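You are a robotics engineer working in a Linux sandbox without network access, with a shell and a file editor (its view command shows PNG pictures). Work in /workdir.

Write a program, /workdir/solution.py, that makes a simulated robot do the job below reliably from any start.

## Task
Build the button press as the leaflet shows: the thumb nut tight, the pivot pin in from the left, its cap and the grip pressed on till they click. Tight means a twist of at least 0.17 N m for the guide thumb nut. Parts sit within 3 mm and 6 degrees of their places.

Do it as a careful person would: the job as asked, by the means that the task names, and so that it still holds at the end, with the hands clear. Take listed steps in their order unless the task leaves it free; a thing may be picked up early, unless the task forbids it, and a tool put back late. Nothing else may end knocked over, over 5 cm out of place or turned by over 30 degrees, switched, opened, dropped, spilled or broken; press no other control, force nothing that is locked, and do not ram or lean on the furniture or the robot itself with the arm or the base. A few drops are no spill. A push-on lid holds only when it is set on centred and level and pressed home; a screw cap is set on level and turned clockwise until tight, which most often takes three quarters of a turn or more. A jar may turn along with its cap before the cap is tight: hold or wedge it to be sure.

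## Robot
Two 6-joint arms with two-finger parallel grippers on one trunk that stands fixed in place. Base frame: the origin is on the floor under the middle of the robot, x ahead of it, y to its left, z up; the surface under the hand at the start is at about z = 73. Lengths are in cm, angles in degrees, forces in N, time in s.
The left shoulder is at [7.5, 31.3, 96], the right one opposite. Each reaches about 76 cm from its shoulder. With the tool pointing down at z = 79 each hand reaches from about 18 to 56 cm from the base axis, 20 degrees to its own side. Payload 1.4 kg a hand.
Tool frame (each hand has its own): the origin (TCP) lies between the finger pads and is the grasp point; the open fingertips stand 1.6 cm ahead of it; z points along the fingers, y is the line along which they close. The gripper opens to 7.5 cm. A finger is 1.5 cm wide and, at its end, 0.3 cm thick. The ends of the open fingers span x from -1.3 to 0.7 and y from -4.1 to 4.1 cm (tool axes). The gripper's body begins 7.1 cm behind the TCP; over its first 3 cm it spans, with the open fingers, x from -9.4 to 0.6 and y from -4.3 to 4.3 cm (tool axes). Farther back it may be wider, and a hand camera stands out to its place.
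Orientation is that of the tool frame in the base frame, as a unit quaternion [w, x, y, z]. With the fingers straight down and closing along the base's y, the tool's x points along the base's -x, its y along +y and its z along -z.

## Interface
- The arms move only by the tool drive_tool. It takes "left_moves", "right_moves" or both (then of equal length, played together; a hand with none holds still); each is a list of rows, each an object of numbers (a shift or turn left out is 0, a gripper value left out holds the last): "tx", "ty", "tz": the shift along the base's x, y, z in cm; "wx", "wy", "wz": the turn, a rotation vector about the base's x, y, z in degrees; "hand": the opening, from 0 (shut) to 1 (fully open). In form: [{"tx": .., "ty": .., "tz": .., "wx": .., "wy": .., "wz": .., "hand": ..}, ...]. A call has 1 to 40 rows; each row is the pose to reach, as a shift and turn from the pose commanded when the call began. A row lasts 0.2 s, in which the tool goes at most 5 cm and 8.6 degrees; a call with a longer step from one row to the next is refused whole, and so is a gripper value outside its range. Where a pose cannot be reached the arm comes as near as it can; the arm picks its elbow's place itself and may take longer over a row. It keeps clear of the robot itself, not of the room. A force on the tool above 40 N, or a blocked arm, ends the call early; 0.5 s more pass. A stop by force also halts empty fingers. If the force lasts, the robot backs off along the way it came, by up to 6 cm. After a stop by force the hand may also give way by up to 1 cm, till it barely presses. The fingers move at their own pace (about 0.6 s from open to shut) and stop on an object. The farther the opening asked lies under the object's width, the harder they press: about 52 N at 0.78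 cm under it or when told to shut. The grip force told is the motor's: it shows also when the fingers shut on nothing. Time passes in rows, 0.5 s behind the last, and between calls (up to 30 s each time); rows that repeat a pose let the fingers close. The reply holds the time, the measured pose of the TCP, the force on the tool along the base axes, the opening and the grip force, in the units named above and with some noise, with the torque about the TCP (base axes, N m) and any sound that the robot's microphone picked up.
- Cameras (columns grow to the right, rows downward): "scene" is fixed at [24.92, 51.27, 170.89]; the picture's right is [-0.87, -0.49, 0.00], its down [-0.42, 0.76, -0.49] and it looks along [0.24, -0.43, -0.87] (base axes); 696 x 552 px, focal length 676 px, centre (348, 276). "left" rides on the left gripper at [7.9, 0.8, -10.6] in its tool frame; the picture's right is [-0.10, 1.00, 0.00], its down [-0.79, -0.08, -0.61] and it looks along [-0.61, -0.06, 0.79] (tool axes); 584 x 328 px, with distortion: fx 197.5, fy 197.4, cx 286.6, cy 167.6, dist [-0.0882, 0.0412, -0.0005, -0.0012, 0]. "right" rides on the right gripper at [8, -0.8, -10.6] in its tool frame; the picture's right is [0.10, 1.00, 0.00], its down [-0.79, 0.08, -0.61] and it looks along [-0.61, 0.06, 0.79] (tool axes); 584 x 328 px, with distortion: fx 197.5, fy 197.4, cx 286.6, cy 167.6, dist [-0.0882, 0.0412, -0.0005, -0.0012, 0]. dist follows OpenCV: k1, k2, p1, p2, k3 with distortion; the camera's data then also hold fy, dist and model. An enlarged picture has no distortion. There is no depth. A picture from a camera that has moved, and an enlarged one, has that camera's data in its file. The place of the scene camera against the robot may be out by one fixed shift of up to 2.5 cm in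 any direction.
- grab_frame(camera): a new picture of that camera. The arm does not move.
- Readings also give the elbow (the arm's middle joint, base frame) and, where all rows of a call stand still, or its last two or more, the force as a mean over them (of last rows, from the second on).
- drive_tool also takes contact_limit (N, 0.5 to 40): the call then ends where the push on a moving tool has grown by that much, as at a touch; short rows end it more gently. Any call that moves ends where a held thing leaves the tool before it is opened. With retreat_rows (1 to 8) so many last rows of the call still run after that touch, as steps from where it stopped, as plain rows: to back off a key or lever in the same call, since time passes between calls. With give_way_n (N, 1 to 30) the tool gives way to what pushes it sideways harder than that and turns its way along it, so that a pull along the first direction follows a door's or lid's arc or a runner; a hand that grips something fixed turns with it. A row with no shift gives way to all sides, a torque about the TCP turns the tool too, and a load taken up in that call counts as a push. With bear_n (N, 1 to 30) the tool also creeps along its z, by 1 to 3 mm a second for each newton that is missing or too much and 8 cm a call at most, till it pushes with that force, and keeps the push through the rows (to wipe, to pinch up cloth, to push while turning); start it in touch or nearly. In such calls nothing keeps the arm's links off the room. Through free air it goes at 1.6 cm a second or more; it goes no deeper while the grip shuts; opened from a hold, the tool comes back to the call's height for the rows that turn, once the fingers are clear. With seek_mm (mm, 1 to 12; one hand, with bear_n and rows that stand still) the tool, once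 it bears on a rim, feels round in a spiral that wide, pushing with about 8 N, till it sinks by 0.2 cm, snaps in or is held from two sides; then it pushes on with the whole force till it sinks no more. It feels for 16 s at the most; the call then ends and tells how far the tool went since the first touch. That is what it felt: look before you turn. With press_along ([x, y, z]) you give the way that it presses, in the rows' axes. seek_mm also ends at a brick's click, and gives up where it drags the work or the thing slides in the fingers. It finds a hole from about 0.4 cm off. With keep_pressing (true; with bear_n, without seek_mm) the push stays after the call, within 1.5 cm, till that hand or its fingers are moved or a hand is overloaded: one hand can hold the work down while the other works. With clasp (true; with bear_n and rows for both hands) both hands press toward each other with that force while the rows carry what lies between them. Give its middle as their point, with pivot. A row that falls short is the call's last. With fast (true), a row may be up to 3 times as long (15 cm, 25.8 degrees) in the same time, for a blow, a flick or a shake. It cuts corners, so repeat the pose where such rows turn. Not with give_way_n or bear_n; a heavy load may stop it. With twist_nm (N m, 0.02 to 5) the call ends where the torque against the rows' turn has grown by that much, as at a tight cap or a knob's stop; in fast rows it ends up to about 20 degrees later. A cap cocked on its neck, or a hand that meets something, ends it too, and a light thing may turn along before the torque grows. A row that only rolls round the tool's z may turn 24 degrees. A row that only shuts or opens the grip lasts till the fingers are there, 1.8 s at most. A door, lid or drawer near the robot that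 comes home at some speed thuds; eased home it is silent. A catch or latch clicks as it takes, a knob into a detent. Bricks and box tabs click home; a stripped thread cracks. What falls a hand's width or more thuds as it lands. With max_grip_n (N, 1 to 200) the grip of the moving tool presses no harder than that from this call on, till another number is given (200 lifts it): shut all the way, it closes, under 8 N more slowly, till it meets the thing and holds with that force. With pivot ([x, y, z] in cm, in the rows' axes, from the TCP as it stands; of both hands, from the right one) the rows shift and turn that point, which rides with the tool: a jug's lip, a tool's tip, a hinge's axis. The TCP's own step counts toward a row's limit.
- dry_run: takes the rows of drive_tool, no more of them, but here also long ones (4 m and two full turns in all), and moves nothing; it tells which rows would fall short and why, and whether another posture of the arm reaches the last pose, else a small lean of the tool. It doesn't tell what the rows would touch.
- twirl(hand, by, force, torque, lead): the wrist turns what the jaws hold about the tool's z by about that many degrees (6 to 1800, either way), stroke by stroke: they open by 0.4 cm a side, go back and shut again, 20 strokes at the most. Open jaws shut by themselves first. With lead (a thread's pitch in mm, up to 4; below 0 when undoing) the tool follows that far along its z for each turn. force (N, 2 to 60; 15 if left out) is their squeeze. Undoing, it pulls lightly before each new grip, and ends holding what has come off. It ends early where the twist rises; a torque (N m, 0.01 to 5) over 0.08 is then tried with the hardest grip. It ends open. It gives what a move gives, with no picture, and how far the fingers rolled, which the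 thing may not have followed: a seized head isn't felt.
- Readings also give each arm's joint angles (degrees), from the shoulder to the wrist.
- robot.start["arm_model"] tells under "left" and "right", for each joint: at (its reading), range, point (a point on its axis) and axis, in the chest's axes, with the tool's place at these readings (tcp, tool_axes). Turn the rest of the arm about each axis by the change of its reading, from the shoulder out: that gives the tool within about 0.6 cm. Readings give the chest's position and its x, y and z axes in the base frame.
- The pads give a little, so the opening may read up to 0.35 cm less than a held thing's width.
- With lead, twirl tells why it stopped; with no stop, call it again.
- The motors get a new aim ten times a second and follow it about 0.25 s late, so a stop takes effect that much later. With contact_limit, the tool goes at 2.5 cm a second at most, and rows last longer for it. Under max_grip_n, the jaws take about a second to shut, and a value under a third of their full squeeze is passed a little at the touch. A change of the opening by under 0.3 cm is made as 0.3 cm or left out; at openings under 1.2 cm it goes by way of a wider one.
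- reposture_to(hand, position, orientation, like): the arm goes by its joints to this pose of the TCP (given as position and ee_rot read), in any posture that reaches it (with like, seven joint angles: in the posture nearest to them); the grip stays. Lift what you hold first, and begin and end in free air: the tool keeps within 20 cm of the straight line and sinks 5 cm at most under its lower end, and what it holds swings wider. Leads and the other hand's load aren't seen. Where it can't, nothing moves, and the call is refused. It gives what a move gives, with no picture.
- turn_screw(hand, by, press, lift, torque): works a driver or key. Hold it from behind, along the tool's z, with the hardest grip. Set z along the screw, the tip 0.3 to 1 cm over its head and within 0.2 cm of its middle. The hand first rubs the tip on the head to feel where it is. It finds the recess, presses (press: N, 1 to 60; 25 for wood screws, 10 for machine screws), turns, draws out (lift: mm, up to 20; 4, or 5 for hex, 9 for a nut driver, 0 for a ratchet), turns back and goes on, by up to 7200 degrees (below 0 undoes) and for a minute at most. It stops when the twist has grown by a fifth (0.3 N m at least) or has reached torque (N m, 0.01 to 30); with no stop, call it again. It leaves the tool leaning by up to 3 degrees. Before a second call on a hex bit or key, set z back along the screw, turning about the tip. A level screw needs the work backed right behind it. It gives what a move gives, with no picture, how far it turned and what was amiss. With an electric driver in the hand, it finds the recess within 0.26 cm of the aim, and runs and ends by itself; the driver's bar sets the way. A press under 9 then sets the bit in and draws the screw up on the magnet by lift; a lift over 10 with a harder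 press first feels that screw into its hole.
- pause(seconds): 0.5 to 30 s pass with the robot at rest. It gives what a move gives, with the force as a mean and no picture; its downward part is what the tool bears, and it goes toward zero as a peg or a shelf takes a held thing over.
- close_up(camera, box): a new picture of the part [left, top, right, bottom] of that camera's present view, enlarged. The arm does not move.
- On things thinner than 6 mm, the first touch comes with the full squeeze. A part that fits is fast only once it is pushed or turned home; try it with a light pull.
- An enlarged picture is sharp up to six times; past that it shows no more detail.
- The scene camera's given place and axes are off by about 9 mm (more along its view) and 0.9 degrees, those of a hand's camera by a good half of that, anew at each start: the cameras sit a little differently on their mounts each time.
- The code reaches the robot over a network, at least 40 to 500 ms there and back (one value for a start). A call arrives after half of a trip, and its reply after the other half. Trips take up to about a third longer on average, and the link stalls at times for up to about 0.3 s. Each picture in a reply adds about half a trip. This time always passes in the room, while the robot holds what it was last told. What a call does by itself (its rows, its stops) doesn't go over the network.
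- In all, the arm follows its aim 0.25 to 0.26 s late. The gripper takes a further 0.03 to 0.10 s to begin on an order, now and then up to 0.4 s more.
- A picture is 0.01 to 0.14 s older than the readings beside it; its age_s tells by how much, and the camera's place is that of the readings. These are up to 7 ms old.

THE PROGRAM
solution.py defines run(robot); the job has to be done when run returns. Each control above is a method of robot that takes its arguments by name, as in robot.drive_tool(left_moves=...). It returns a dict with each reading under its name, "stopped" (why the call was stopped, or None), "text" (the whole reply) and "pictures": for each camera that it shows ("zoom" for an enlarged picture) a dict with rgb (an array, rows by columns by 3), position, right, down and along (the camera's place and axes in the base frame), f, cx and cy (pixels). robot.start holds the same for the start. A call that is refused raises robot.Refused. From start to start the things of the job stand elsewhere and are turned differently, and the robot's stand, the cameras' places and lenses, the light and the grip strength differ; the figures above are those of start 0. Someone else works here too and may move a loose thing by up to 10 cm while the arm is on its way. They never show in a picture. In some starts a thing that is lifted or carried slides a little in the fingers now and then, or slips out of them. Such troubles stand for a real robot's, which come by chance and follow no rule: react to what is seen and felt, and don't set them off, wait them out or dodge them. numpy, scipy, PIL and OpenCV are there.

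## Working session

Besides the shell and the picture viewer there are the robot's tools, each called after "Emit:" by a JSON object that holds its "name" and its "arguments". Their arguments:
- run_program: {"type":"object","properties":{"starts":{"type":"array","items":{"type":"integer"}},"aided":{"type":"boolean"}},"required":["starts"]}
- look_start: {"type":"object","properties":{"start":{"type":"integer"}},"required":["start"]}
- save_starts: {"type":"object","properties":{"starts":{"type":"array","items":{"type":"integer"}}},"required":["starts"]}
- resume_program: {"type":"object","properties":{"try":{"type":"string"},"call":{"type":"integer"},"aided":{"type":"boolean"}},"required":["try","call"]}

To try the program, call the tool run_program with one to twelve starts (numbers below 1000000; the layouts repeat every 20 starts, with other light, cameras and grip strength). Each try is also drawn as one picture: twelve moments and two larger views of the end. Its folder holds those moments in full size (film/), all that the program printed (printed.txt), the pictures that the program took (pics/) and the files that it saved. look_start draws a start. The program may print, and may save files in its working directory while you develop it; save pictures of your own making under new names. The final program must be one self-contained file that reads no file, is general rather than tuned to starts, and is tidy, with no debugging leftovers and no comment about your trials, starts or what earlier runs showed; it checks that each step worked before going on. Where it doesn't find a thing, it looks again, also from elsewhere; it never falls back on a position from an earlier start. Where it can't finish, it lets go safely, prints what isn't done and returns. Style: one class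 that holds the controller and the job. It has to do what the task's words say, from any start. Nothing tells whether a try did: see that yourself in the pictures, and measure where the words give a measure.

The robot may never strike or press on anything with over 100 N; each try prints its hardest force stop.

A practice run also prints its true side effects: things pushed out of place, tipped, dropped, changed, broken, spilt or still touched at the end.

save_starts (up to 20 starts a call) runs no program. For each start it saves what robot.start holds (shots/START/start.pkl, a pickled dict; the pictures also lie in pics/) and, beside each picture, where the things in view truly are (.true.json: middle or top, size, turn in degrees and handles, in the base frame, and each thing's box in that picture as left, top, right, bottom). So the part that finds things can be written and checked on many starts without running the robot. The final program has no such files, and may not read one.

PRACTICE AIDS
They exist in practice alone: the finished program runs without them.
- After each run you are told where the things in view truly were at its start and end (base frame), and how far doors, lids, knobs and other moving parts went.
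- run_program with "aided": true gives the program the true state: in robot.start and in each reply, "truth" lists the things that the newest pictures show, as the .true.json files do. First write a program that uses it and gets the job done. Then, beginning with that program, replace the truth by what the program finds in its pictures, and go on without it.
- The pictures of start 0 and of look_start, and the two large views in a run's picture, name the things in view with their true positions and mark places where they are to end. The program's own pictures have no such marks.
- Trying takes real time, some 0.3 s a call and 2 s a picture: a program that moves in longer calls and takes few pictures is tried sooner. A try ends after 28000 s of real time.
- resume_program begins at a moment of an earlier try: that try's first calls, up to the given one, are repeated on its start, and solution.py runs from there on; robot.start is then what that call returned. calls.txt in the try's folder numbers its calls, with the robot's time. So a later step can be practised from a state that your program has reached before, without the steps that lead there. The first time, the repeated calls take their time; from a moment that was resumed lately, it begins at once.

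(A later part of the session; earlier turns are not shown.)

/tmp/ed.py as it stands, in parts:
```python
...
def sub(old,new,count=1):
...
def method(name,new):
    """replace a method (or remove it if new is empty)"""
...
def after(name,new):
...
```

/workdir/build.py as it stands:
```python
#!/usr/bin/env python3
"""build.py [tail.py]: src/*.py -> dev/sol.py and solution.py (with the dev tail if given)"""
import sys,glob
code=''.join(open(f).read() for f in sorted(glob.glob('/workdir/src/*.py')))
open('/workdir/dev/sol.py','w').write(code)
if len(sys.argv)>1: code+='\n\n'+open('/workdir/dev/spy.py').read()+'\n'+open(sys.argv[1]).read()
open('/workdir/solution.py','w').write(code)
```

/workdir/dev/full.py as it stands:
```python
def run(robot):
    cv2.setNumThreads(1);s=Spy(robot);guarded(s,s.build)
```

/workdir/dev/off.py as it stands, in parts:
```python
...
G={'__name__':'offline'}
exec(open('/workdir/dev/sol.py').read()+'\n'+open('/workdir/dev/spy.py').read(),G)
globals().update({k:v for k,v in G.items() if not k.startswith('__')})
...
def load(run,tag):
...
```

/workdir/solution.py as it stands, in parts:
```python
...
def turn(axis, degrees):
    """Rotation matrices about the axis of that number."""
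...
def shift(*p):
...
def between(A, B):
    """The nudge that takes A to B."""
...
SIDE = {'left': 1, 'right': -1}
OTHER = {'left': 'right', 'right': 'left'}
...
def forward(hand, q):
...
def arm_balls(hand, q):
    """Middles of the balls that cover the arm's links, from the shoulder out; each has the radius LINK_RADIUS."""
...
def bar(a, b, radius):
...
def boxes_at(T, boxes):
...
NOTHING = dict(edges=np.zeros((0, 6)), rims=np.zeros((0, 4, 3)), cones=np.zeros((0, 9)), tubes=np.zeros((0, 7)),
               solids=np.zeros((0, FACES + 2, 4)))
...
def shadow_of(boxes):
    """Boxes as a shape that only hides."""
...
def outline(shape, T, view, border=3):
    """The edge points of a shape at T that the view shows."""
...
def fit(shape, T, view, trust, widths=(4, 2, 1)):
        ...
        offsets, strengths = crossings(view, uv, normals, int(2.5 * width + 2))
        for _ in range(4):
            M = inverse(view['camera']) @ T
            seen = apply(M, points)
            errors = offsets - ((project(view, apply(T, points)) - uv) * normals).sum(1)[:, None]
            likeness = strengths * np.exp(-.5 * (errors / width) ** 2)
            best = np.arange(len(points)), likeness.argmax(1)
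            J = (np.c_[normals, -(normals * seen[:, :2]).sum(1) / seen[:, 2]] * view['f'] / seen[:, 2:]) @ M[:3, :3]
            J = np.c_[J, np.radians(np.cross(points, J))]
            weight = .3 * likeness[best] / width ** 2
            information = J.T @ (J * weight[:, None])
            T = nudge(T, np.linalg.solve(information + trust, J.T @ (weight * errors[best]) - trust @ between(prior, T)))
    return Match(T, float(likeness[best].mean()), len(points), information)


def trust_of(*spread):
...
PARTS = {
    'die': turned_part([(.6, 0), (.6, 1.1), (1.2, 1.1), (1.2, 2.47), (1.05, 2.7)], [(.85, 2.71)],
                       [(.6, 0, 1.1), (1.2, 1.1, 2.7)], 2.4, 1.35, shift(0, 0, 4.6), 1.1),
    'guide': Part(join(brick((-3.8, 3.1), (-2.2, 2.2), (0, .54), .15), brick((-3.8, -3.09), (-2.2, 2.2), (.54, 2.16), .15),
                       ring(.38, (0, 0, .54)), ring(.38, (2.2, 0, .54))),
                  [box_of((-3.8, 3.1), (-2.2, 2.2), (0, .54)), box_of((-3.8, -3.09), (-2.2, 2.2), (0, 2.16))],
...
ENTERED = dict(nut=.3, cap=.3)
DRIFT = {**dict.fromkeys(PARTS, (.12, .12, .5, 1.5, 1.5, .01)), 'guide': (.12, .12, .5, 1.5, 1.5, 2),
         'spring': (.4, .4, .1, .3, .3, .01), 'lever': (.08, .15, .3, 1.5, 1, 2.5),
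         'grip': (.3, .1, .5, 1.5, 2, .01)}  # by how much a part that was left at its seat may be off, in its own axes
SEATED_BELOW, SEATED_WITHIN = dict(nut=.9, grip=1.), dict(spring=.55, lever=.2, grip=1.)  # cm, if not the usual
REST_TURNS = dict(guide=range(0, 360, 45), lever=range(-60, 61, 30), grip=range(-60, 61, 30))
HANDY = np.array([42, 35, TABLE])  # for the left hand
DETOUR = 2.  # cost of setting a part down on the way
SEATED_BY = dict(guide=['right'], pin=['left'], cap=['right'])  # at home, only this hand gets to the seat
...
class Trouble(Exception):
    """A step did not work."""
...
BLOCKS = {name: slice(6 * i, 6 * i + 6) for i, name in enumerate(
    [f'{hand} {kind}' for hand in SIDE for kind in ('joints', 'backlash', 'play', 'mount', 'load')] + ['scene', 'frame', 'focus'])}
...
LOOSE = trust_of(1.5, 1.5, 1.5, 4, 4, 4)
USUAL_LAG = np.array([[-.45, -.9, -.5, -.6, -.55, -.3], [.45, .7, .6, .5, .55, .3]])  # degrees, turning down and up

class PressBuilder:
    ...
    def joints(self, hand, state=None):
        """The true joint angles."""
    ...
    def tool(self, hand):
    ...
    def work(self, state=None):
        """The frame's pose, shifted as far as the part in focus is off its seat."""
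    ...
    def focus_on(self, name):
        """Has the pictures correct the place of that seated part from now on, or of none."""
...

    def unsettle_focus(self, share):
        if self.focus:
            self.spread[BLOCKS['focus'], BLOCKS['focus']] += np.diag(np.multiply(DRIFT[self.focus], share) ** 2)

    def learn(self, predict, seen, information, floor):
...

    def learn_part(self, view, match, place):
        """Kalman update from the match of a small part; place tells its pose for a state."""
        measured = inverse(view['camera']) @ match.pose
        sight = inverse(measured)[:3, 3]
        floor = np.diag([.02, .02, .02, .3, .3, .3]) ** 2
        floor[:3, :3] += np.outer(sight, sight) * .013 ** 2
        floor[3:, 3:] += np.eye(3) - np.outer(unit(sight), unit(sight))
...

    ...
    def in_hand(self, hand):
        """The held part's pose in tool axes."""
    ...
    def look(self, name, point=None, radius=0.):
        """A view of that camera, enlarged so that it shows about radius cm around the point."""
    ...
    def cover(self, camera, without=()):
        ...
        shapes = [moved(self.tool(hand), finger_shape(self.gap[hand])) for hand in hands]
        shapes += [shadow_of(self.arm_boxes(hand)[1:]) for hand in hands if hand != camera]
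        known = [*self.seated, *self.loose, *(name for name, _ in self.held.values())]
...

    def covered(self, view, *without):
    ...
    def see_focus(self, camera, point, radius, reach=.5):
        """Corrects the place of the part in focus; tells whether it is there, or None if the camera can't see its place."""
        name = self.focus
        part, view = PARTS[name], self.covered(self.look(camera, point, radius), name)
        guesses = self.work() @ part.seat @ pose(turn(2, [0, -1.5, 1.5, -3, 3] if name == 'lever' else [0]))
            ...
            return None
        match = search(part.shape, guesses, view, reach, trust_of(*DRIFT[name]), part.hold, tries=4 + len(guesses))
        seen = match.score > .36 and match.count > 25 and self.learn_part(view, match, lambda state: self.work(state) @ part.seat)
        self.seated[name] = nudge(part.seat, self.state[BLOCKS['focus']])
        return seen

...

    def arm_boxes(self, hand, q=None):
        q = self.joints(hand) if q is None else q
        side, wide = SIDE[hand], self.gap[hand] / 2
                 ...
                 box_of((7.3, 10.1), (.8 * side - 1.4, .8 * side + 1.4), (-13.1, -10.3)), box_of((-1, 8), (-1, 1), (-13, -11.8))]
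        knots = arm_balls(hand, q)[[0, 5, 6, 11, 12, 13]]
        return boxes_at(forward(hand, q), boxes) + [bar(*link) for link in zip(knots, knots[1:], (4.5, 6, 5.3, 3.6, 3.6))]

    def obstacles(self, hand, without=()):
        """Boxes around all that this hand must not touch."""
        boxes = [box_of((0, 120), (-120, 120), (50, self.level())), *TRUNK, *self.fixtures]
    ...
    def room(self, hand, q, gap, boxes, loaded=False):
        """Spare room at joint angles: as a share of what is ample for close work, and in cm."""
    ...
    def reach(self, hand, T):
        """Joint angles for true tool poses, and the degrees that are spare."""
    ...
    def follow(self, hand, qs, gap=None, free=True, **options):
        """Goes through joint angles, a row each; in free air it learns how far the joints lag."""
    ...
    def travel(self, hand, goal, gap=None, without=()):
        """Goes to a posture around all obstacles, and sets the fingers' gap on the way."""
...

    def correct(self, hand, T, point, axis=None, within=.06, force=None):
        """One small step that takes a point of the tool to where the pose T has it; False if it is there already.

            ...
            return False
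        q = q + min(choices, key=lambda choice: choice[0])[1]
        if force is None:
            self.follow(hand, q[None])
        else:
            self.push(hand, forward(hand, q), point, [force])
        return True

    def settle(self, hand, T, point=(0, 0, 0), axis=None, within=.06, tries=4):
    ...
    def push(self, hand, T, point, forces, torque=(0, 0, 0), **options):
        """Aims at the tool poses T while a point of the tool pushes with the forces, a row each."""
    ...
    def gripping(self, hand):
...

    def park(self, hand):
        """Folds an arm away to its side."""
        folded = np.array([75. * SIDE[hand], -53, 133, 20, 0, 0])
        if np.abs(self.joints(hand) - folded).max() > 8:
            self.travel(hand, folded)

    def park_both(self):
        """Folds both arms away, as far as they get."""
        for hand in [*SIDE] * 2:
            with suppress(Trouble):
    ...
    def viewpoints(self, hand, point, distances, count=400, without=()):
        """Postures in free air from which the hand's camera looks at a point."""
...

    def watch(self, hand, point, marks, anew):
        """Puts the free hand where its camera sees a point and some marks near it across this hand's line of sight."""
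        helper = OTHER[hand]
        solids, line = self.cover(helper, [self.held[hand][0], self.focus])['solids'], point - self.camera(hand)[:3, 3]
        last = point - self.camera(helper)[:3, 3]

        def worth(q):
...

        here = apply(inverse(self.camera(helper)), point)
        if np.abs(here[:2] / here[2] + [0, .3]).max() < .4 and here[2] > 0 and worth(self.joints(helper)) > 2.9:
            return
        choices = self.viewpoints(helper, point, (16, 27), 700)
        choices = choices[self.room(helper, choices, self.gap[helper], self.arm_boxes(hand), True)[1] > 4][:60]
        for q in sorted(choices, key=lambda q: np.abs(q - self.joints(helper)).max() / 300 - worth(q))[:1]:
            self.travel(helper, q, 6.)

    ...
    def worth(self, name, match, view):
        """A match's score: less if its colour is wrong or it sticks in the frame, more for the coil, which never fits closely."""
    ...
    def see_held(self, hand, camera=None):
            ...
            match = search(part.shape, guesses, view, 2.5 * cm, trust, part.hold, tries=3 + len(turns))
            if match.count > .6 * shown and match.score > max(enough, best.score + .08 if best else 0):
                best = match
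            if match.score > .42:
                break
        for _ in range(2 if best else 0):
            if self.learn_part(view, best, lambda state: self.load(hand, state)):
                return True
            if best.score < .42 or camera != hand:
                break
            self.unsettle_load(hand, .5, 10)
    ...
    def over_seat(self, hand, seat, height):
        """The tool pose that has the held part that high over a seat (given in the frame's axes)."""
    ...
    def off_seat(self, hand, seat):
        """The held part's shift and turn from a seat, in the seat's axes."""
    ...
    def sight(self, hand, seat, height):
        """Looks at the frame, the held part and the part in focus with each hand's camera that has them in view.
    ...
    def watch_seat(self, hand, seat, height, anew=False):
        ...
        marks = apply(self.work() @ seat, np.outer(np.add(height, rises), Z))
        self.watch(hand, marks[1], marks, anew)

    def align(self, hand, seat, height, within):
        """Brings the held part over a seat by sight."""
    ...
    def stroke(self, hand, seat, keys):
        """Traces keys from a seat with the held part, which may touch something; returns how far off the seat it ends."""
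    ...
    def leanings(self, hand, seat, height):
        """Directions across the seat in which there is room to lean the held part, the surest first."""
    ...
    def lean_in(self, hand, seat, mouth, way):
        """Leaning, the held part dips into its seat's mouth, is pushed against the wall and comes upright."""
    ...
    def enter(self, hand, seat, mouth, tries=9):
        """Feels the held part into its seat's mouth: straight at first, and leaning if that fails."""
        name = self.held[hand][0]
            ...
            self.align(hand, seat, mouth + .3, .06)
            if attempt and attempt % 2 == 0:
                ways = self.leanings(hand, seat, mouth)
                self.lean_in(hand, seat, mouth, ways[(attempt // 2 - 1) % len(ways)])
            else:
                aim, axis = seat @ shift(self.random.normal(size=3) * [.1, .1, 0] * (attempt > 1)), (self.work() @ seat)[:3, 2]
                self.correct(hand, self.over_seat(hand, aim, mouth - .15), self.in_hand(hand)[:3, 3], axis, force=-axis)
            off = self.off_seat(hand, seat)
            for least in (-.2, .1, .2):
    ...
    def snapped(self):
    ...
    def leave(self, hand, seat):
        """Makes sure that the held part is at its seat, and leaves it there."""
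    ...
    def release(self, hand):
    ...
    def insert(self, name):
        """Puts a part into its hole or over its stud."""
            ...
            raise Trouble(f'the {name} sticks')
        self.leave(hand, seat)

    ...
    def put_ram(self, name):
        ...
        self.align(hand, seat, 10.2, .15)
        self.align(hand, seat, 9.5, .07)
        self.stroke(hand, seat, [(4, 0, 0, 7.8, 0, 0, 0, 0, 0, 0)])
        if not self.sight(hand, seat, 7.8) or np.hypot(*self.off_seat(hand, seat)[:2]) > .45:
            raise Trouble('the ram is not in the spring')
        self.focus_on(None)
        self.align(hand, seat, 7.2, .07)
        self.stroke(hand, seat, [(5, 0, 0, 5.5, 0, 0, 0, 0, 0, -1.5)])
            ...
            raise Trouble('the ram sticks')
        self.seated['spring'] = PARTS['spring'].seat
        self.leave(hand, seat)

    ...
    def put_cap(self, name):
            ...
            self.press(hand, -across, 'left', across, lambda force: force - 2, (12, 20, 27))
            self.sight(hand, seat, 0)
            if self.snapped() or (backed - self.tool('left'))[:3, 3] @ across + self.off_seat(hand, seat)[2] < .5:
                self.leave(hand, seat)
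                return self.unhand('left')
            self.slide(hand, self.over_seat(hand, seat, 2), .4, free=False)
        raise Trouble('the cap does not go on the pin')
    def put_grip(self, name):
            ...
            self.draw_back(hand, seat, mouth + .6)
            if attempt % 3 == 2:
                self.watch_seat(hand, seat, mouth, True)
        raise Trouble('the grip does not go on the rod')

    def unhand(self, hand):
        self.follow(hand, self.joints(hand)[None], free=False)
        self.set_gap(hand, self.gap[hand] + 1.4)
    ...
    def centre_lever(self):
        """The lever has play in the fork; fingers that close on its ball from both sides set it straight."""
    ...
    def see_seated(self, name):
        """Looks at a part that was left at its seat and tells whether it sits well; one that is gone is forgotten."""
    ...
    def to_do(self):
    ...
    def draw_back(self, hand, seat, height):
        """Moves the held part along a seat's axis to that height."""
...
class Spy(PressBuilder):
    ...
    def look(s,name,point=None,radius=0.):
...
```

```bash
cd /workdir; cat > /tmp/e1.py <<'EOF'
import sys; sys.path.insert(0,'/workdir/dev')
from ed import *
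# 1 sweep
after('lean_in','''
    def rub_in(self, hand, seat, mouth, reach):
        """The held part is rubbed over its seat's mouth in all directions, and drops in as it passes."""
        ways = turn(2, self.random.uniform(0, 360) + 160 * np.arange(9))[:, :2, 0]
        keys = [np.r_[rows, out * way, mouth - .1, 0, 0, 0, .4 * way, -2] for way in ways for rows, out in ((1, 0), (3, reach))]
        middle = 2, 0, 0, mouth - .1, 0, 0, 0, 0, 0, -2
        self.stroke(hand, seat, [middle, *keys[1:], middle])
''')
sub('''        """Feels the held part into its seat's mouth: straight at first, and leaning if that fails."""''',
    '''        """Feels the held part into its seat's mouth: upright at first, and leaning if that fails."""''')
sub('''            if attempt and attempt % 2 == 0:
                ways = self.leanings(hand, seat, mouth)
                self.lean_in(hand, seat, mouth, ways[(attempt // 2 - 1) % len(ways)])
            else:
                aim, axis = seat @ shift(self.random.normal(size=3) * [.1, .1, 0] * (attempt > 1)), (self.work() @ seat)[:3, 2]
                self.correct(hand, self.over_seat(hand, aim, mouth - .15), self.in_hand(hand)[:3, 3], axis, force=-axis)
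''','''            if attempt % 3 == 2:
                ways = self.leanings(hand, seat, mouth)
                self.lean_in(hand, seat, mouth, ways[attempt // 3 % len(ways)])
            else:
                self.rub_in(hand, seat, mouth, .3 + .12 * (attempt % 3))
''')
sub('''    def correct(self, hand, T, point, axis=None, within=.06, force=None):''','''    def correct(self, hand, T, point, axis, within):''')
sub('''        q = q + min(choices, key=lambda choice: choice[0])[1]
        if force is None:
            self.follow(hand, q[None])
        else:
            self.push(hand, forward(hand, q), point, [force])
        return True
''','''        self.follow(hand, q[None] + min(choices, key=lambda choice: choice[0])[1])
        return True
''')
# 2 cap
sub('''            self.sight(hand, seat, 0)
            if self.snapped() or (backed - self.tool('left'))[:3, 3] @ across + self.off_seat(hand, seat)[2] < .5:
                self.leave(hand, seat)
                return self.unhand('left')
''','''            if not self.snapped():
                self.sight(hand, seat, 0)
            off = self.off_seat(hand, seat)
            if self.snapped() or max(np.hypot(*off[:2]), (backed - self.tool('left'))[:3, 3] @ across + off[2]) < .5:
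                self.release(hand)
                return self.unhand('left')
''')
method('do_step','''
    def clicked(self, name):
        return name in ('cap', 'grip') and name in self.seated and self.snapped()

    def do_step(self):
        """Puts the next part on, checks it and makes it fast."""
        name = self.to_do()[0]
        held_by = MEETS.get(name)
        if held_by and name not in self.seated and name in self.tried and not self.see_seated(held_by):
            self.fast.discard(held_by)
            return
        self.tried.add(name)
        if not (self.clicked(name) or name in self.seated and self.see_seated(name)):
            self.heard = ''
            dict(spring=self.put_spring, ram=self.put_ram, lever=self.put_lever, cap=self.put_cap,
                 grip=self.put_grip).get(name, self.insert)(name)
            if not (self.clicked(name) or self.see_seated(name)):
                raise Trouble(f'the {name} does not sit well')
        fasten = dict(nut=self.tighten_nut, cap=self.snap_cap, grip=self.snap_grip).get(name)
        if fasten and not self.clicked(name) and not fasten():
            raise Trouble(f'the {name} is not fast')
        if held_by:
            self.seated[held_by] = PARTS[held_by].seat
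        if name == 'grip':
            self.park_both()
            self.centre_lever()
            self.fast.discard('die')  # it only stands in its hole, so the snap may have jolted it
        self.fast.add(name)
        self.heard, self.failed = '', {hand: [] for hand in SIDE}
''')
sub('held_by','met',None)
sub('''DETOUR = 2.''','''MEETS = dict(ram='spring', pin='lever', cap='pin')  # a part that is put on may push this one away, or else sets it right
DETOUR = 2.''')
sub('''            if match.count > .6 * shown and match.score > max(enough, best.score + .08 if best else 0):
                best = match
''','''            doubt = .08 + .005 * np.linalg.norm(between(T, match.pose)[3:])
            if match.count > .6 * shown and match.score > max(enough, best.score + doubt if best else 0):
                best = match
''')
sub('''            if self.learn_part(view, best, lambda state: self.load(hand, state)):
                return True
            if best.score < .42 or camera != hand:
''','''            if self.learn_part(view, best, lambda state: self.load(hand, state), name):
                return True
            if best.score < .42 or camera != hand and shown < .55 * len(outline(part.shape, T, dict(view, cover=NOTHING))):
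''')
# 3 vague
sub('''    def learn_part(self, view, match, place):
        """Kalman update from the match of a small part; place tells its pose for a state."""''','''    def learn_part(self, view, match, place, name):
        """Kalman update from the match of a small part; place tells its pose for a state."""''')
sub('''        floor = np.diag([.02, .02, .02, .3, .3, .3]) ** 2
        floor[:3, :3] += np.outer''','''        floor = np.diag(np.r_[VAGUE.get(name, [.02] * 3), .3, .3, .3]) ** 2
        floor[:3, :3] += np.outer''')
sub('''        name = self.focus
        part, view = PARTS[name], self.covered(self.look(camera, point, radius), name)''','''        name = self.focus
        part, view = PARTS[name], self.covered(self.look(camera, point, radius), name)''')
sub('''trust_of(*DRIFT[name]), part.hold, tries=4 + len(guesses))
        seen = match.score > .36 and match.count > 25 and self.learn_part(view, match, lambda state: self.work(state) @ part.seat)
''','''trust_of(*DRIFT[name]), part.hold, tries=4 + len(guesses))
        seen = match.score > .36 and match.count > 25 and self.learn_part(
            view, match, lambda state: self.work(state) @ part.seat, self.focus_kind())
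''')
sub('''    def unsettle_focus(self, share):
        if self.focus:
            self.spread[BLOCKS['focus'], BLOCKS['focus']] += np.diag(np.multiply(DRIFT[self.focus], share) ** 2)
''','''    def focus_kind(self):
        return 'pinned lever' if self.focus == 'lever' and 'pin' in self.fast else self.focus

    def unsettle_focus(self, share):
        if self.focus:
            self.spread[BLOCKS['focus'], BLOCKS['focus']] += np.diag(np.multiply(DRIFT[self.focus_kind()], share) ** 2)
''')
sub('''DRIFT = {**dict.fromkeys(PARTS, (.12, .12, .5, 1.5, 1.5, .01)), 'guide': (.12, .12, .5, 1.5, 1.5, 2),
         'spring': (.4, .4, .1, .3, .3, .01), 'lever': (.08, .15, .3, 1.5, 1, 2.5),
         'grip': (.3, .1, .5, 1.5, 2, .01)}  # by how much a part that was left at its seat may be off, in its own axes
''','''# By how much a part that was left at its seat may be off, in its own axes.
DRIFT = {**dict.fromkeys(PARTS, (.12, .12, .5, 1.5, 1.5, .01)), 'guide': (.12, .12, .5, 1.5, 1.5, 2),
         'spring': (.4, .4, .05, .3, .3, .01), 'grip': (.3, .1, .5, 1.5, 2, .01),
         'lever': (.08, .15, .3, 1.5, 1, 2.5), 'pinned lever': (.06, .015, .05, 1.5, 1, 2.5)}
VAGUE = {'spring': (.02, .02, .4), 'pinned lever': (.02, .5, .02)}  # coils and a rod look much the same when slid along
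''')
sub('''        self.align(hand, seat, 9.5, .07)
        self.stroke(hand, seat, [(4, 0, 0, 7.8, 0, 0, 0, 0, 0, 0)])
        if not self.sight(hand, seat, 7.8) or np.hypot(*self.off_seat(hand, seat)[:2]) > .45:
            raise Trouble('the ram is not in the spring')
        self.focus_on(None)
''','''        for _ in range(4):
            self.align(hand, seat, 9.5, .07)
            self.stroke(hand, seat, [(rows, 0, 0, 8.2, 0, 0, 0, 0, 0, 0) for rows in (4, 1)])
            seen, off = self.sight(hand, seat, 8.2), self.off_seat(hand, seat)
            if seen and off[2] < 8.6 and np.hypot(*off[:2]) < .45:
                break
            self.draw_back(hand, seat, 10.2)
            self.unsettle_focus(1)
            self.watch_seat(hand, seat, PARTS[name].depth, True)
        else:
            raise Trouble('the ram does not go into the spring')
        self.draw_back(hand, seat, 7.8)
        self.focus_on(None)
''')
sub('''        self.seated['spring'] = PARTS['spring'].seat
        self.leave(hand, seat)''','''        self.leave(hand, seat)''')
# 4 arms
sub('''    def arm_boxes(self, hand, q=None):
        q = self.joints(hand) if q is None else q''','''    def arm_boxes(self, hand, q=None, shy=1.):
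        """Boxes around an arm; shy adds the room that the robot itself keeps around its links."""
        q = self.joints(hand) if q is None else q''')
sub('''        knots = arm_balls(hand, q)[[0, 5, 6, 11, 12, 13]]
        return boxes_at(forward(hand, q), boxes) + [bar(*link) for link in zip(knots, knots[1:], (4.5, 6, 5.3, 3.6, 3.6))]
''','''        knots = arm_balls(hand, q)[[0, 5, 6, 11, 12, 13]]
        knots[5] += .6 * shy * (knots[5] - knots[4])
        radii = np.array([4.5, 6, 5.3, 3.6, 3.6]) + shy * np.array([1.5, 1.5, 1.5, .9, .9])
        return boxes_at(forward(hand, q), boxes) + [bar(*link) for link in zip(knots, knots[1:], radii)]
''')
sub('''shadow_of(self.arm_boxes(hand)[1:])''','''shadow_of(self.arm_boxes(hand, shy=0)[1:])''')
method('park','''
    def park(self, hand):
        """Folds an arm away to its side, and the other one first if that is in its way."""
        other, folded = OTHER[hand], {arm: FOLDED * [side, 1, 1, 1, 1, 1] for arm, side in SIDE.items()}
        blocked = self.room(hand, folded[hand], self.gap[hand], self.arm_boxes(other))[1] < 2 and not self.gripping(other)
        for arm in [other] * int(blocked) + [hand]:
            if np.abs(self.joints(arm) - folded[arm]).max() > 8:
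                self.travel(arm, folded[arm])
''')
sub('''USUAL_LAG = np.array(''','''FOLDED = np.array([55., -53, 133, 20, 0, 0])  # the left arm, out of the way
USUAL_LAG = np.array(''')
sub('''    def watch(self, hand, point, marks, anew):
        """Puts the free hand where its camera sees a point and some marks near it across this hand's line of sight."""
        helper = OTHER[hand]
''','''    def watch(self, hand, goal, point, marks, anew):
        """Puts the free hand where its camera sees a point and some marks near it across this hand's line of sight.

        It keeps clear of this arm, also when that has gone on to the goal posture."""
        helper, arm = OTHER[hand], self.arm_boxes(hand) + self.arm_boxes(hand, goal)
''')
sub('''        if np.abs(here[:2] / here[2] + [0, .3]).max() < .4 and here[2] > 0 and worth(self.joints(helper)) > 2.9:
            return
        choices = self.viewpoints(helper, point, (16, 27), 700)
        choices = choices[self.room(helper, choices, self.gap[helper], self.arm_boxes(hand), True)[1] > 4][:60]
''','''        if (np.abs(here[:2] / here[2] + [0, .3]).max() < .4 and here[2] > 0 and worth(self.joints(helper)) > 2.9
                and self.room(helper, self.joints(helper), self.gap[helper], arm)[1] > 3):
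            return
        choices = self.viewpoints(helper, point, (16, 27), 700)
        choices = choices[self.room(helper, choices, self.gap[helper], arm, True)[1] > 3.5][:60]
''')
sub('''        self.watch(hand, marks[1], marks, anew)''','''        self.watch(hand, self.reach(hand, self.over_seat(hand, seat, 0))[0], marks[1], marks, anew)''')
EOF
python /tmp/e1.py && grep -n "self.correct(\|self.watch(\|def sweep" src/*.py; python build.py dev/full.py; python -c "
import ast;ast.parse(open('/workdir/solution.py').read())"; grep -n "75\|50" dev/off.py
```

```text
src/b_vision.py:249:def sweep(shape, T, view, reach, cell):
src/d_core.py:561:            if not self.correct(hand, T, point, axis, within):
src/f_parts.py:380:        self.watch(hand, self.reach(hand, self.over_seat(hand, seat, 0))[0], marks[1], marks, anew)
15:    for h in SIDE: s.read[h]=np.array([50.*SIDE[h],-55,135,45,0,0])
```

Emit:
{"name": "run_program", "arguments": {"starts": [124,126,110,142,143,145,147,149,151,154,157,159], "aided": true}}

```text
start 124: the program ran to its end; ended at 1752 s after 1019 calls; force stops 0; side effects: none; picture: runs/052_start124/film.png
truly, at the start (base frame, cm): press frame middle [52.7, -7.7, 85.1], turned 168.0 degrees; lower die middle [55.6, 12.5, 76.4], turned -73.0 degrees; guide bush middle [37.9, 23.2, 74.8], turned -123.0 degrees; return spring middle [35.0, 4.1, 74.2], turned -68.0 degrees; press ram middle [67.5, 24.3, 78.0], turned -103.0 degrees; press lever middle [36.9, -27.3, 74.0], turned 2.0 degrees; pivot pin middle [53.9, 17.8, 77.0], turned -73.0 degrees; edge guide middle [72.0, -46.7, 74.1], turned 36.0 degrees; pivot cap middle [54.9, -26.8, 73.8], turned 25.0 degrees; lever grip middle [58.3, -35.4, 74.4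], turned -27.0 degrees; guide thumb nut middle [45.7, -26.8, 73.9], turned -115.0 degrees
truly, at the end (base frame, cm): press frame middle [46.6, -10.1, 85.1], turned -82.0 degrees; lower die middle [42.1, -9.0, 78.9], turned -4.0 degrees; guide bush middle [42.0, -8.9, 89.5], turned -127.0 degrees; return spring middle [42.0, -8.8, 92.5], turned -110.0 degrees; press ram middle [42.0, -8.8, 89.7], turned -140.0 degrees; press lever middle [40.1, -9.3, 95.7], turned -82.0 degrees; pivot pin middle [47.6, -8.0, 95.7], turned 8.0 degrees; edge guide middle [42.9, -15.2, 79.8], turned -81.0 degrees; pivot cap middle [48.0, -11.0, 95.7], turned 8.0 degrees; lever grip middle [31.2, -10.5, 95.6], turned -84.0 degrees; guide thumb nut middle [43.1, -15.5, 80.2], turned -95.0 degrees
Trying again, as the right camera does not see the frame
The press is built.

start 126: the program ran to its end; ended at 1623 s after 953 calls; force stops 0; side effects: none; picture: runs/052_start126/film.png
truly, at the start (base frame, cm): press frame middle [59.2, -26.2, 85.1], turned -12.0 degrees; lower die middle [55.7, 4.3, 76.4], turned -79.0 degrees; guide bush middle [41.4, 5.5, 74.8], turned 66.0 degrees; return spring middle [28.6, -5.5, 74.2], turned 37.0 degrees; press ram middle [46.2, 13.4, 78.0], turned 60.0 degrees; press lever middle [35.6, -31.1, 74.0], turned 3.0 degrees; pivot pin middle [54.7, 9.7, 77.0], turned -79.0 degrees; edge guide middle [66.3, -48.2, 74.1], turned -58.0 degrees; pivot cap middle [41.0, -17.9, 73.8], turned -30.0 degrees; lever grip middle [37.1, -48.1, 74.4], turned -71.0 degrees; guide thumb nut middle [52.3, -43.8, 73.9], turned 140.0 degrees; pink coat button middle [56.2, 43.2, 74.2], turned 146.0 degrees; blue coat button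 middle [56.3, 47.5, 74.2], turned -82.0 degrees; black coat button middle [60.5, 43.1, 74.2], turned 12.0 degrees; teal coat button middle [60.3, 47.4, 74.2], turned -28.0 degrees; shallow button tray middle [60.5, 47.5, 73.8], turned -90.0 degrees
truly, at the end (base frame, cm): press frame middle [46.7, -13.8, 85.1], turned -88.0 degrees; lower die middle [42.5, -12.2, 78.9], turned -96.0 degrees; guide bush middle [42.4, -12.2, 89.5], turned 33.0 degrees; return spring middle [42.3, -12.3, 92.5], turned -6.0 degrees; press ram middle [42.4, -12.3, 89.7], turned 37.0 degrees; press lever middle [40.4, -12.3, 95.7], turned -88.0 degrees; pivot pin middle [48.0, -11.9, 95.7], turned 2.0 degrees; edge guide middle [42.6, -18.5, 79.8], turned -88.0 degrees; pivot cap middle [48.1, -14.8, 95.7], turned 2.0 degrees; lever grip middle [31.4, -12.7, 95.6], turned -89.0 degrees; guide thumb nut middle [42.6, -18.8, 80.2], turned 174.0 degrees
The press is built.

start 110: the program ran to its end; ended at 1717 s after 1052 calls; force stops 0; side effects: none; picture: runs/052_start110/film.png
truly, at the start (base frame, cm): press frame middle [60.0, -12.8, 85.1], turned -9.0 degrees; lower die middle [55.7, 10.9, 76.4], turned -82.0 degrees; guide bush middle [39.9, 30.4, 74.8], turned 153.0 degrees; return spring middle [42.3, 12.7, 74.2], turned 146.0 degrees; press ram middle [32.1, 29.3, 78.0], turned -123.0 degrees; press lever middle [34.5, -27.6, 74.0], turned 0.0 degrees; pivot pin middle [54.9, 16.4, 77.0], turned -82.0 degrees; edge guide middle [42.1, -13.2, 74.1], turned -92.0 degrees; pivot cap middle [31.7, -5.8, 73.8], turned -27.0 degrees; lever grip middle [45.9, -31.4, 74.4], turned -54.0 degrees; guide thumb nut middle [40.9, -22.7, 73.9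], turned 36.0 degrees; die block middle [54.9, 16.4, 74.6], turned -82.0 degrees
truly, at the end (base frame, cm): press frame middle [49.0, -8.8, 85.1], turned -82.0 degrees; lower die middle [44.5, -7.7, 78.9], turned -74.0 degrees; guide bush middle [44.5, -7.7, 89.5], turned 125.0 degrees; return spring middle [44.4, -7.7, 92.5], turned 112.0 degrees; press ram middle [44.5, -7.8, 89.7], turned -165.0 degrees; press lever middle [42.6, -8.0, 95.7], turned -82.0 degrees; pivot pin middle [50.0, -6.8, 95.7], turned 8.0 degrees; edge guide middle [45.3, -13.9, 79.8], turned -81.0 degrees; pivot cap middle [50.4, -9.8, 95.7], turned 8.0 degrees; lever grip middle [33.7, -9.2, 95.6], turned 104.0 degrees; guide thumb nut middle [45.4, -14.2, 80.2], turned 26.0 degrees
The press is built.

start 142: the program ran to its end; ended at 1628 s after 973 calls; force stops 0; side effects: none; picture: runs/052_start142/film.png
truly, at the start (base frame, cm): press frame middle [55.3, -4.8, 85.1], turned -90.0 degrees; lower die middle [60.2, 15.4, 76.4], turned -63.0 degrees; guide bush middle [36.0, 6.5, 74.8], turned -124.0 degrees; return spring middle [46.9, 12.0, 74.2], turned -127.0 degrees; press ram middle [37.9, 29.9, 78.0], turned -144.0 degrees; press lever middle [43.3, -29.5, 74.0], turned 17.0 degrees; pivot pin middle [57.7, 20.2, 77.0], turned -63.0 degrees; edge guide middle [33.1, -31.0, 74.1], turned 118.0 degrees; lever grip middle [56.0, -34.9, 74.4], turned 178.0 degrees; guide thumb nut middle [50.7, -23.4, 73.9], turned -113.0 degrees; die block middle [57.7, 20.2, 74.6], turned -63.0 degrees; torn waist middle [39.0, -76.0, 74.7], turned -90.0 degrees
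truly, at the end (base frame, cm): press frame middle [48.0, -5.8, 85.1], turned -93.0 degrees; lower die middle [43.9, -3.8, 78.9], turned 74.0 degrees; guide bush middle [43.8, -3.8, 89.5], turned -87.0 degrees; return spring middle [43.8, -3.8, 92.5], turned -128.0 degrees; press ram middle [43.8, -3.8, 89.7], turned 174.0 degrees; press lever middle [41.9, -3.8, 95.7], turned -93.0 degrees; pivot pin middle [49.4, -4.0, 95.7], turned -3.0 degrees; edge guide middle [43.5, -10.1, 79.8], turned -92.0 degrees; pivot cap middle [49.3, -7.0, 95.7], turned 177.0 degrees; lever grip middle [32.9, -3.3, 95.6], turned -94.0 degrees; guide thumb nut middle [43.6, -10.5, 80.2], turned -109.0 degrees
Trying again, as the cap does not sit well
The press is built.

start 143: the program ran to its end; ended at 1523 s after 854 calls; force stops 0; side effects: none; picture: runs/052_start143/film.png
truly, at the start (base frame, cm): press frame middle [49.3, -12.7, 85.1], turned -87.0 degrees; lower die middle [45.3, 7.1, 76.4], turned -87.0 degrees; guide bush middle [34.0, 21.4, 74.8], turned -100.0 degrees; return spring middle [29.9, -4.2, 74.2], turned 41.0 degrees; press ram middle [52.9, 21.7, 78.0], turned 144.0 degrees; press lever middle [34.8, -25.6, 74.0], turned -2.0 degrees; pivot pin middle [45.1, 12.6, 77.0], turned -87.0 degrees; edge guide middle [39.9, -54.3, 74.1], turned -12.0 degrees; pivot cap middle [49.3, -30.1, 73.8], turned 38.0 degrees; lever grip middle [56.9, -38.7, 74.4], turned 19.0 degrees; guide thumb nut middle [32.7, -42.9, 73.9], turned -13.0 degrees; die block middle [45.1, 12.6, 74.6], turned -87.0 degrees
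truly, at the end (base frame, cm): press frame middle [49.3, -12.7, 85.1], turned -87.0 degrees; lower die middle [45.0, -11.2, 78.9], turned 26.0 degrees; guide bush middle [44.9, -11.1, 89.5], turned -158.0 degrees; return spring middle [44.9, -11.1, 92.5], turned -12.0 degrees; press ram middle [44.9, -11.1, 89.7], turned 103.0 degrees; press lever middle [43.0, -11.4, 95.7], turned -87.0 degrees; pivot pin middle [50.5, -10.8, 95.7], turned 3.0 degrees; edge guide middle [45.2, -17.5, 79.8], turned -87.0 degrees; pivot cap middle [50.7, -13.7, 95.7], turned 3.0 degrees; lever grip middle [34.0, -11.8, 95.6], turned -93.0 degrees; guide thumb nut middle [45.3, -17.8, 80.2], turned 84.0 degrees
Trying again, as the nut slipped out of the right hand
Trying again, as the pin slipped out of the left hand
The press is built.

start 145: the program ran to its end; ended at 4029 s after 2636 calls; force stops 1, the hardest at 40 N; side effects: press grip on the floor; picture: runs/052_start145/film.png
truly, at the start (base frame, cm): press frame middle [63.6, -10.0, 85.1], turned -15.0 degrees; lower die middle [61.2, 9.7, 76.4], turned -84.0 degrees; guide bush middle [33.8, 4.1, 74.8], turned -1.0 degrees; return spring middle [36.3, 32.0, 74.2], turned 33.0 degrees; press ram middle [46.9, 33.1, 78.0], turned -10.0 degrees; press lever middle [42.7, -19.4, 74.0], turned -5.0 degrees; pivot pin middle [60.6, 15.1, 77.0], turned -84.0 degrees; edge guide middle [52.9, -29.7, 74.1], turned -59.0 degrees; pivot cap middle [35.1, -29.2, 73.8], turned 150.0 degrees; lever grip middle [38.6, -41.7, 74.4], turned -132.0 degrees; guide thumb nut middle [43.2, -34.5, 73.9], turned -172.0 degrees; die block middle [60.6, 15.1, 74.6], turned -84.0 degrees; torn waist middle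 [39.0, -76.0, 74.7], turned -90.0 degrees; new waist middle [50.0, -76.0, 74.7], turned -90.0 degrees
truly, at the end (base frame, cm): press frame middle [51.0, -6.1, 85.1], turned -89.0 degrees; lower die middle [46.7, -4.3, 78.9], turned 143.0 degrees; guide bush middle [46.7, -4.3, 89.5], turned -56.0 degrees; return spring middle [46.6, -4.3, 92.5], turned -41.0 degrees; press ram middle [46.6, -4.3, 89.7], turned -51.0 degrees; press lever middle [44.6, -4.4, 95.7], turned -90.0 degrees; pivot pin middle [52.2, -4.2, 95.7], turned 0.0 degrees; edge guide middle [46.7, -10.7, 79.8], turned -90.0 degrees; pivot cap middle [52.2, -7.1, 95.7], turned 179.0 degrees; lever grip middle [36.9, -14.7, 1.4], turned 111.0 degrees; guide thumb nut middle [46.8, -11.0, 80.2], turned -156.0 degrees; die block middle [62.3, 16.5, 74.6], turned -78.0 degrees; leaflet middle [77.2, 26.3, 86.3], turned -88.0 degrees; new waist middle [50.0, -76.0, 74.7], turned -90.0 degrees; torn waist middle [39.0, -76.0, 74.7], turned -90.0 degrees
Trying again, as the right camera does not see the frame
Trying again, as the spring is nowhere to be seen
Trying again, as the bush slipped out of the right hand
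Trying again, as the grip slipped out of the right hand
Trying again, as the grip is nowhere to be seen
Trying again, as the grip is nowhere to be seen
Trying again, as the grip is nowhere to be seen
CRASH solution.py", line 2877, in persist
    self.recover(trouble)
    ~~~~~~~~~~~~^^^^^^^^^
  File "solution.py", line 3053, in recover
    if s.troubles>PATIENCE: raise RuntimeError('too many troubles')
                            ^^^^^^^^^^^^^^^^^^^^^^^^^^^^^^^^^^^^^^^
RuntimeError: too many troubles

start 147: the program ran to its end; ended at 1601 s after 1077 calls; force stops 0; side effects: none; picture: runs/052_start147/film.png
truly, at the start (base frame, cm): press frame middle [62.1, -14.6, 85.1], turned -94.0 degrees; lower die middle [44.4, 2.3, 76.4], turned -109.0 degrees; guide bush middle [41.7, 24.5, 74.8], turned 120.0 degrees; return spring middle [43.9, -10.9, 74.2], turned -163.0 degrees; press ram middle [55.9, 24.8, 78.0], turned 96.0 degrees; press lever middle [43.7, -34.9, 74.0], turned 4.0 degrees; pivot pin middle [46.3, 7.5, 77.0], turned -109.0 degrees; edge guide middle [67.7, -38.6, 74.1], turned -23.0 degrees; pivot cap middle [45.4, -21.1, 73.8], turned 81.0 degrees; lever grip middle [55.1, -44.2, 74.4], turned 36.0 degrees; guide thumb nut middle [54.9, -32.3, 73.9], turned -132.0 degrees; die block middle [46.3, 7.5, 74.6], turned -109.0 degrees; torn waist middle [44.0, -81.0, 74.7], turned -90.0 degrees
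truly, at the end (base frame, cm): press frame middle [46.7, -14.7, 85.1], turned -87.0 degrees; lower die middle [42.3, -13.2, 78.9], turned 15.0 degrees; guide bush middle [42.3, -13.2, 89.5], turned 100.0 degrees; return spring middle [42.3, -13.1, 92.5], turned -158.0 degrees; press ram middle [42.3, -13.1, 89.7], turned 54.0 degrees; press lever middle [40.4, -13.3, 95.7], turned -87.0 degrees; pivot pin middle [47.9, -12.8, 95.7], turned -177.0 degrees; edge guide middle [42.7, -19.5, 79.8], turned -87.0 degrees; pivot cap middle [48.1, -15.7, 95.7], turned -177.0 degrees; lever grip middle [31.4, -13.7, 95.6], turned 95.0 degrees; guide thumb nut middle [42.7, -19.8, 80.2], turned 57.0 degrees
The press is built.

start 149: the program ran to its end; ended at 1667 s after 962 calls; force stops 0; side effects: none; picture: runs/052_start149/film.png
truly, at the start (base frame, cm): press frame middle [62.0, -15.2, 85.1], turned -19.0 degrees; lower die middle [51.5, 6.7, 76.4], turned -73.0 degrees; guide bush middle [36.7, 31.6, 74.8], turned -108.0 degrees; return spring middle [37.0, 15.2, 74.2], turned -69.0 degrees; press ram middle [32.7, 25.1, 78.0], turned -40.0 degrees; press lever middle [37.0, -31.6, 74.0], turned -13.0 degrees; pivot pin middle [49.8, 12.0, 77.0], turned -73.0 degrees; edge guide middle [61.1, -42.3, 74.1], turned -95.0 degrees; pivot cap middle [44.8, -9.8, 73.8], turned 96.0 degrees; lever grip middle [53.1, -51.1, 74.4], turned 3.0 degrees; guide thumb nut middle [56.3, -33.6, 73.9], turned 155.0 degrees; die block middle [49.8, 12.0, 74.6], turned -73.0 degrees; torn waist middle [39.0, -81.0, 74.7], turned -90.0 degrees
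truly, at the end (base frame, cm): press frame middle [47.2, -11.5, 85.1], turned -88.0 degrees; lower die middle [42.9, -10.0, 78.9], turned 52.0 degrees; guide bush middle [42.9, -10.0, 89.5], turned -87.0 degrees; return spring middle [42.9, -10.1, 92.5], turned -128.0 degrees; press ram middle [42.8, -10.0, 89.7], turned -72.0 degrees; press lever middle [40.9, -10.1, 95.7], turned -88.0 degrees; pivot pin middle [48.5, -9.6, 95.7], turned 2.0 degrees; edge guide middle [43.1, -16.3, 79.8], turned -87.0 degrees; pivot cap middle [48.6, -12.5, 95.7], turned 2.0 degrees; lever grip middle [31.9, -10.5, 95.6], turned 110.0 degrees; guide thumb nut middle [43.2, -16.6, 80.2], turned 176.0 degrees
The press is built.

start 151: the program ran to its end; ended at 2166 s after 1387 calls; force stops 0; side effects: none; picture: runs/052_start151/film.png
truly, at the start (base frame, cm): press frame middle [65.4, -14.0, 85.1], turned -92.0 degrees; lower die middle [55.7, 18.9, 76.4], turned -104.0 degrees; guide bush middle [38.1, 18.3, 74.8], turned -114.0 degrees; return spring middle [42.3, -9.7, 74.2], turned -27.0 degrees; press ram middle [62.5, 28.8, 78.0], turned -42.0 degrees; press lever middle [32.5, -24.1, 74.0], turned -6.0 degrees; pivot pin middle [57.1, 24.2, 77.0], turned -104.0 degrees; edge guide middle [53.4, 7.2, 74.1], turned -171.0 degrees; pivot cap middle [37.0, -14.0, 73.8], turned 0.0 degrees; lever grip middle [59.0, -41.0, 74.4], turned 118.0 degrees; guide thumb nut middle [48.3, -20.8, 73.9], turned -177.0 degrees; torn waist middle [39.0, -76.0, 74.7], turned -90.0 degrees
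truly, at the end (base frame, cm): press frame middle [49.5, -10.9, 85.1], turned -80.0 degrees; lower die middle [45.0, -10.0, 78.9], turned -145.0 degrees; guide bush middle [45.0, -10.0, 89.5], turned -158.0 degrees; return spring middle [45.0, -10.0, 92.5], turned -6.0 degrees; press ram middle [61.7, 21.0, 74.0], turned -3.0 degrees; press lever middle [32.5, -24.1, 74.0], turned -6.0 degrees; pivot pin middle [56.9, 24.3, 77.0], turned -104.0 degrees; edge guide middle [46.1, -16.1, 79.8], turned -80.0 degrees; pivot cap middle [35.9, -42.6, 73.8], turned 66.0 degrees; lever grip middle [59.0, -41.0, 74.4], turned 118.0 degrees; guide thumb nut middle [46.2, -16.4, 80.2], turned -79.0 degrees
Trying again, as the spring slipped out of the right hand
Trying again, as the ram slipped out of the left hand
Trying again, as there is no way to take the ram
Trying again, as the ram is nowhere to be seen
Trying again, as the ram is nowhere to be seen
Trying again, as the ram is nowhere to be seen
Stopped, as the ram is nowhere to be seen
Not done: ram, lever, pin, cap, grip

start 154: the program ran to its end; ended at 2051 s after 1145 calls; force stops 0; side effects: none; picture: runs/052_start154/film.png
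truly, at the start (base frame, cm): press frame middle [39.9, -15.8, 85.1], turned 90.0 degrees; lower die middle [56.9, 1.6, 76.4], turned -69.0 degrees; guide bush middle [30.8, 3.9, 74.8], turned 50.0 degrees; press ram middle [46.0, 15.4, 78.0], turned 76.0 degrees; press lever middle [32.2, -38.7, 74.0], turned -23.0 degrees; pivot pin middle [54.9, 6.8, 77.0], turned -69.0 degrees; edge guide middle [42.8, -52.5, 74.1], turned 37.0 degrees; lever grip middle [58.6, -60.3, 74.4], turned 104.0 degrees; guide thumb nut middle [61.8, -33.5, 73.9], turned 48.0 degrees; die block middle [54.9, 6.8, 74.6], turned -69.0 degrees
truly, at the end (base frame, cm): press frame middle [44.9, -15.1, 85.1], turned -88.0 degrees; lower die middle [40.6, -13.5, 78.9], turned 76.0 degrees; guide bush middle [40.6, -13.6, 89.5], turned -12.0 degrees; return spring middle [40.5, -13.6, 92.5], turned -134.0 degrees; press ram middle [40.6, -13.6, 89.7], turned 50.0 degrees; press lever middle [38.4, -13.6, 95.7], turned -89.0 degrees; pivot pin middle [46.1, -13.2, 95.7], turned 2.0 degrees; edge guide middle [40.8, -19.8, 79.8], turned -89.0 degrees; pivot cap middle [46.2, -16.2, 95.7], turned 2.0 degrees; lever grip middle [29.4, -13.8, 95.6], turned -96.0 degrees; guide thumb nut middle [40.8, -20.1, 80.2], turned 41.0 degrees
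Trying again, as the spring slipped out of the right hand
Trying again, as the nut slipped out of the right hand
Trying again, as the left hand was stopped on its way
The press is built.

start 157: the program ran to its end; ended at 1495 s after 909 calls; force stops 0; side effects: none; picture: runs/052_start157/film.png
truly, at the start (base frame, cm): press frame middle [46.9, -14.5, 85.1], turned 179.0 degrees; lower die middle [50.1, 7.4, 76.4], turned -98.0 degrees; guide bush middle [29.4, -17.5, 74.8], turned -23.0 degrees; return spring middle [58.7, -0.2, 74.2], turned -152.0 degrees; press ram middle [43.1, 24.6, 78.0], turned 123.0 degrees; press lever middle [30.1, -39.1, 74.0], turned -28.0 degrees; pivot pin middle [50.9, 12.9, 77.0], turned -98.0 degrees; edge guide middle [42.3, -54.4, 74.1], turned -64.0 degrees; pivot cap middle [32.9, -23.1, 73.8], turned 143.0 degrees; lever grip middle [53.5, -41.7, 74.4], turned 109.0 degrees; guide thumb nut middle [45.8, -47.0, 73.9], turned -127.0 degrees; pink coat button middle [56.2, 48.2, 74.2], turned 146.0 degrees; blue coat button middle [56.3, 52.5, 74.2], turned -82.0 degrees; black coat button middle [60.5, 48.1, 74.2], turned 12.0 degrees; teal coat button middle [60.3, 52.4, 74.2], turned -28.0 degrees; shallow button tray middle [60.5, 52.5, 73.8], turned -90.0 degrees
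truly, at the end (base frame, cm): press frame middle [48.0, -11.2, 85.1], turned -88.0 degrees; lower die middle [43.7, -9.6, 78.9], turned 14.0 degrees; guide bush middle [43.7, -9.6, 89.5], turned -71.0 degrees; return spring middle [43.6, -9.7, 92.5], turned 150.0 degrees; press ram middle [43.6, -9.6, 89.7], turned 85.0 degrees; press lever middle [41.7, -9.7, 95.7], turned -88.0 degrees; pivot pin middle [49.3, -9.3, 95.7], turned 2.0 degrees; edge guide middle [43.9, -15.9, 79.8], turned -88.0 degrees; pivot cap middle [49.4, -12.2, 95.7], turned 2.0 degrees; lever grip middle [32.8, -10.0, 95.6], turned 94.0 degrees; guide thumb nut middle [44.0, -16.2, 80.2], turned -87.0 degrees
Trying again, as the pin sticks
The press is built.

start 159: the program ran to its end; ended at 1899 s after 1209 calls; force stops 0; side effects: none; picture: runs/052_start159/film.png
truly, at the start (base frame, cm): press frame middle [41.7, -12.4, 85.1], turned 168.0 degrees; lower die middle [61.4, 9.6, 76.4], turned -81.0 degrees; guide bush middle [39.7, 4.0, 74.8], turned -93.0 degrees; return spring middle [34.8, 3.8, 74.2], turned 170.0 degrees; press ram middle [40.5, 27.2, 78.0], turned -113.0 degrees; press lever middle [41.2, -38.8, 74.0], turned 21.0 degrees; pivot pin middle [60.5, 15.0, 77.0], turned -81.0 degrees; edge guide middle [69.0, -23.4, 74.1], turned -55.0 degrees; pivot cap middle [51.3, -32.2, 73.8], turned -121.0 degrees; lever grip middle [53.2, -45.6, 74.4], turned 103.0 degrees; guide thumb nut middle [59.7, -33.7, 73.9], turned 80.0 degrees; pink coat button middle [61.2, 48.2, 74.2], turned 146.0 degrees; blue coat button middle [61.3, 52.5, 74.2], turned -82.0 degrees
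truly, at the end (base frame, cm): press frame middle [48.5, -11.1, 85.1], turned -87.0 degrees; lower die middle [44.2, -9.5, 78.9], turned 2.0 degrees; guide bush middle [44.1, -9.5, 89.5], turned -55.0 degrees; return spring middle [44.1, -9.4, 92.5], turned 122.0 degrees; press ram middle [44.1, -9.5, 89.7], turned -160.0 degrees; press lever middle [42.2, -9.7, 95.7], turned -86.0 degrees; pivot pin middle [49.7, -9.1, 95.7], turned -177.0 degrees; edge guide middle [44.5, -15.8, 79.8], turned -87.0 degrees; pivot cap middle [49.9, -12.0, 95.7], turned -177.0 degrees; lever grip middle [33.2, -10.2, 95.6], turned -87.0 degrees; guide thumb nut middle [44.5, -16.1, 80.2], turned 128.0 degrees
Trying again, as the pin sticks
The press is built.
```

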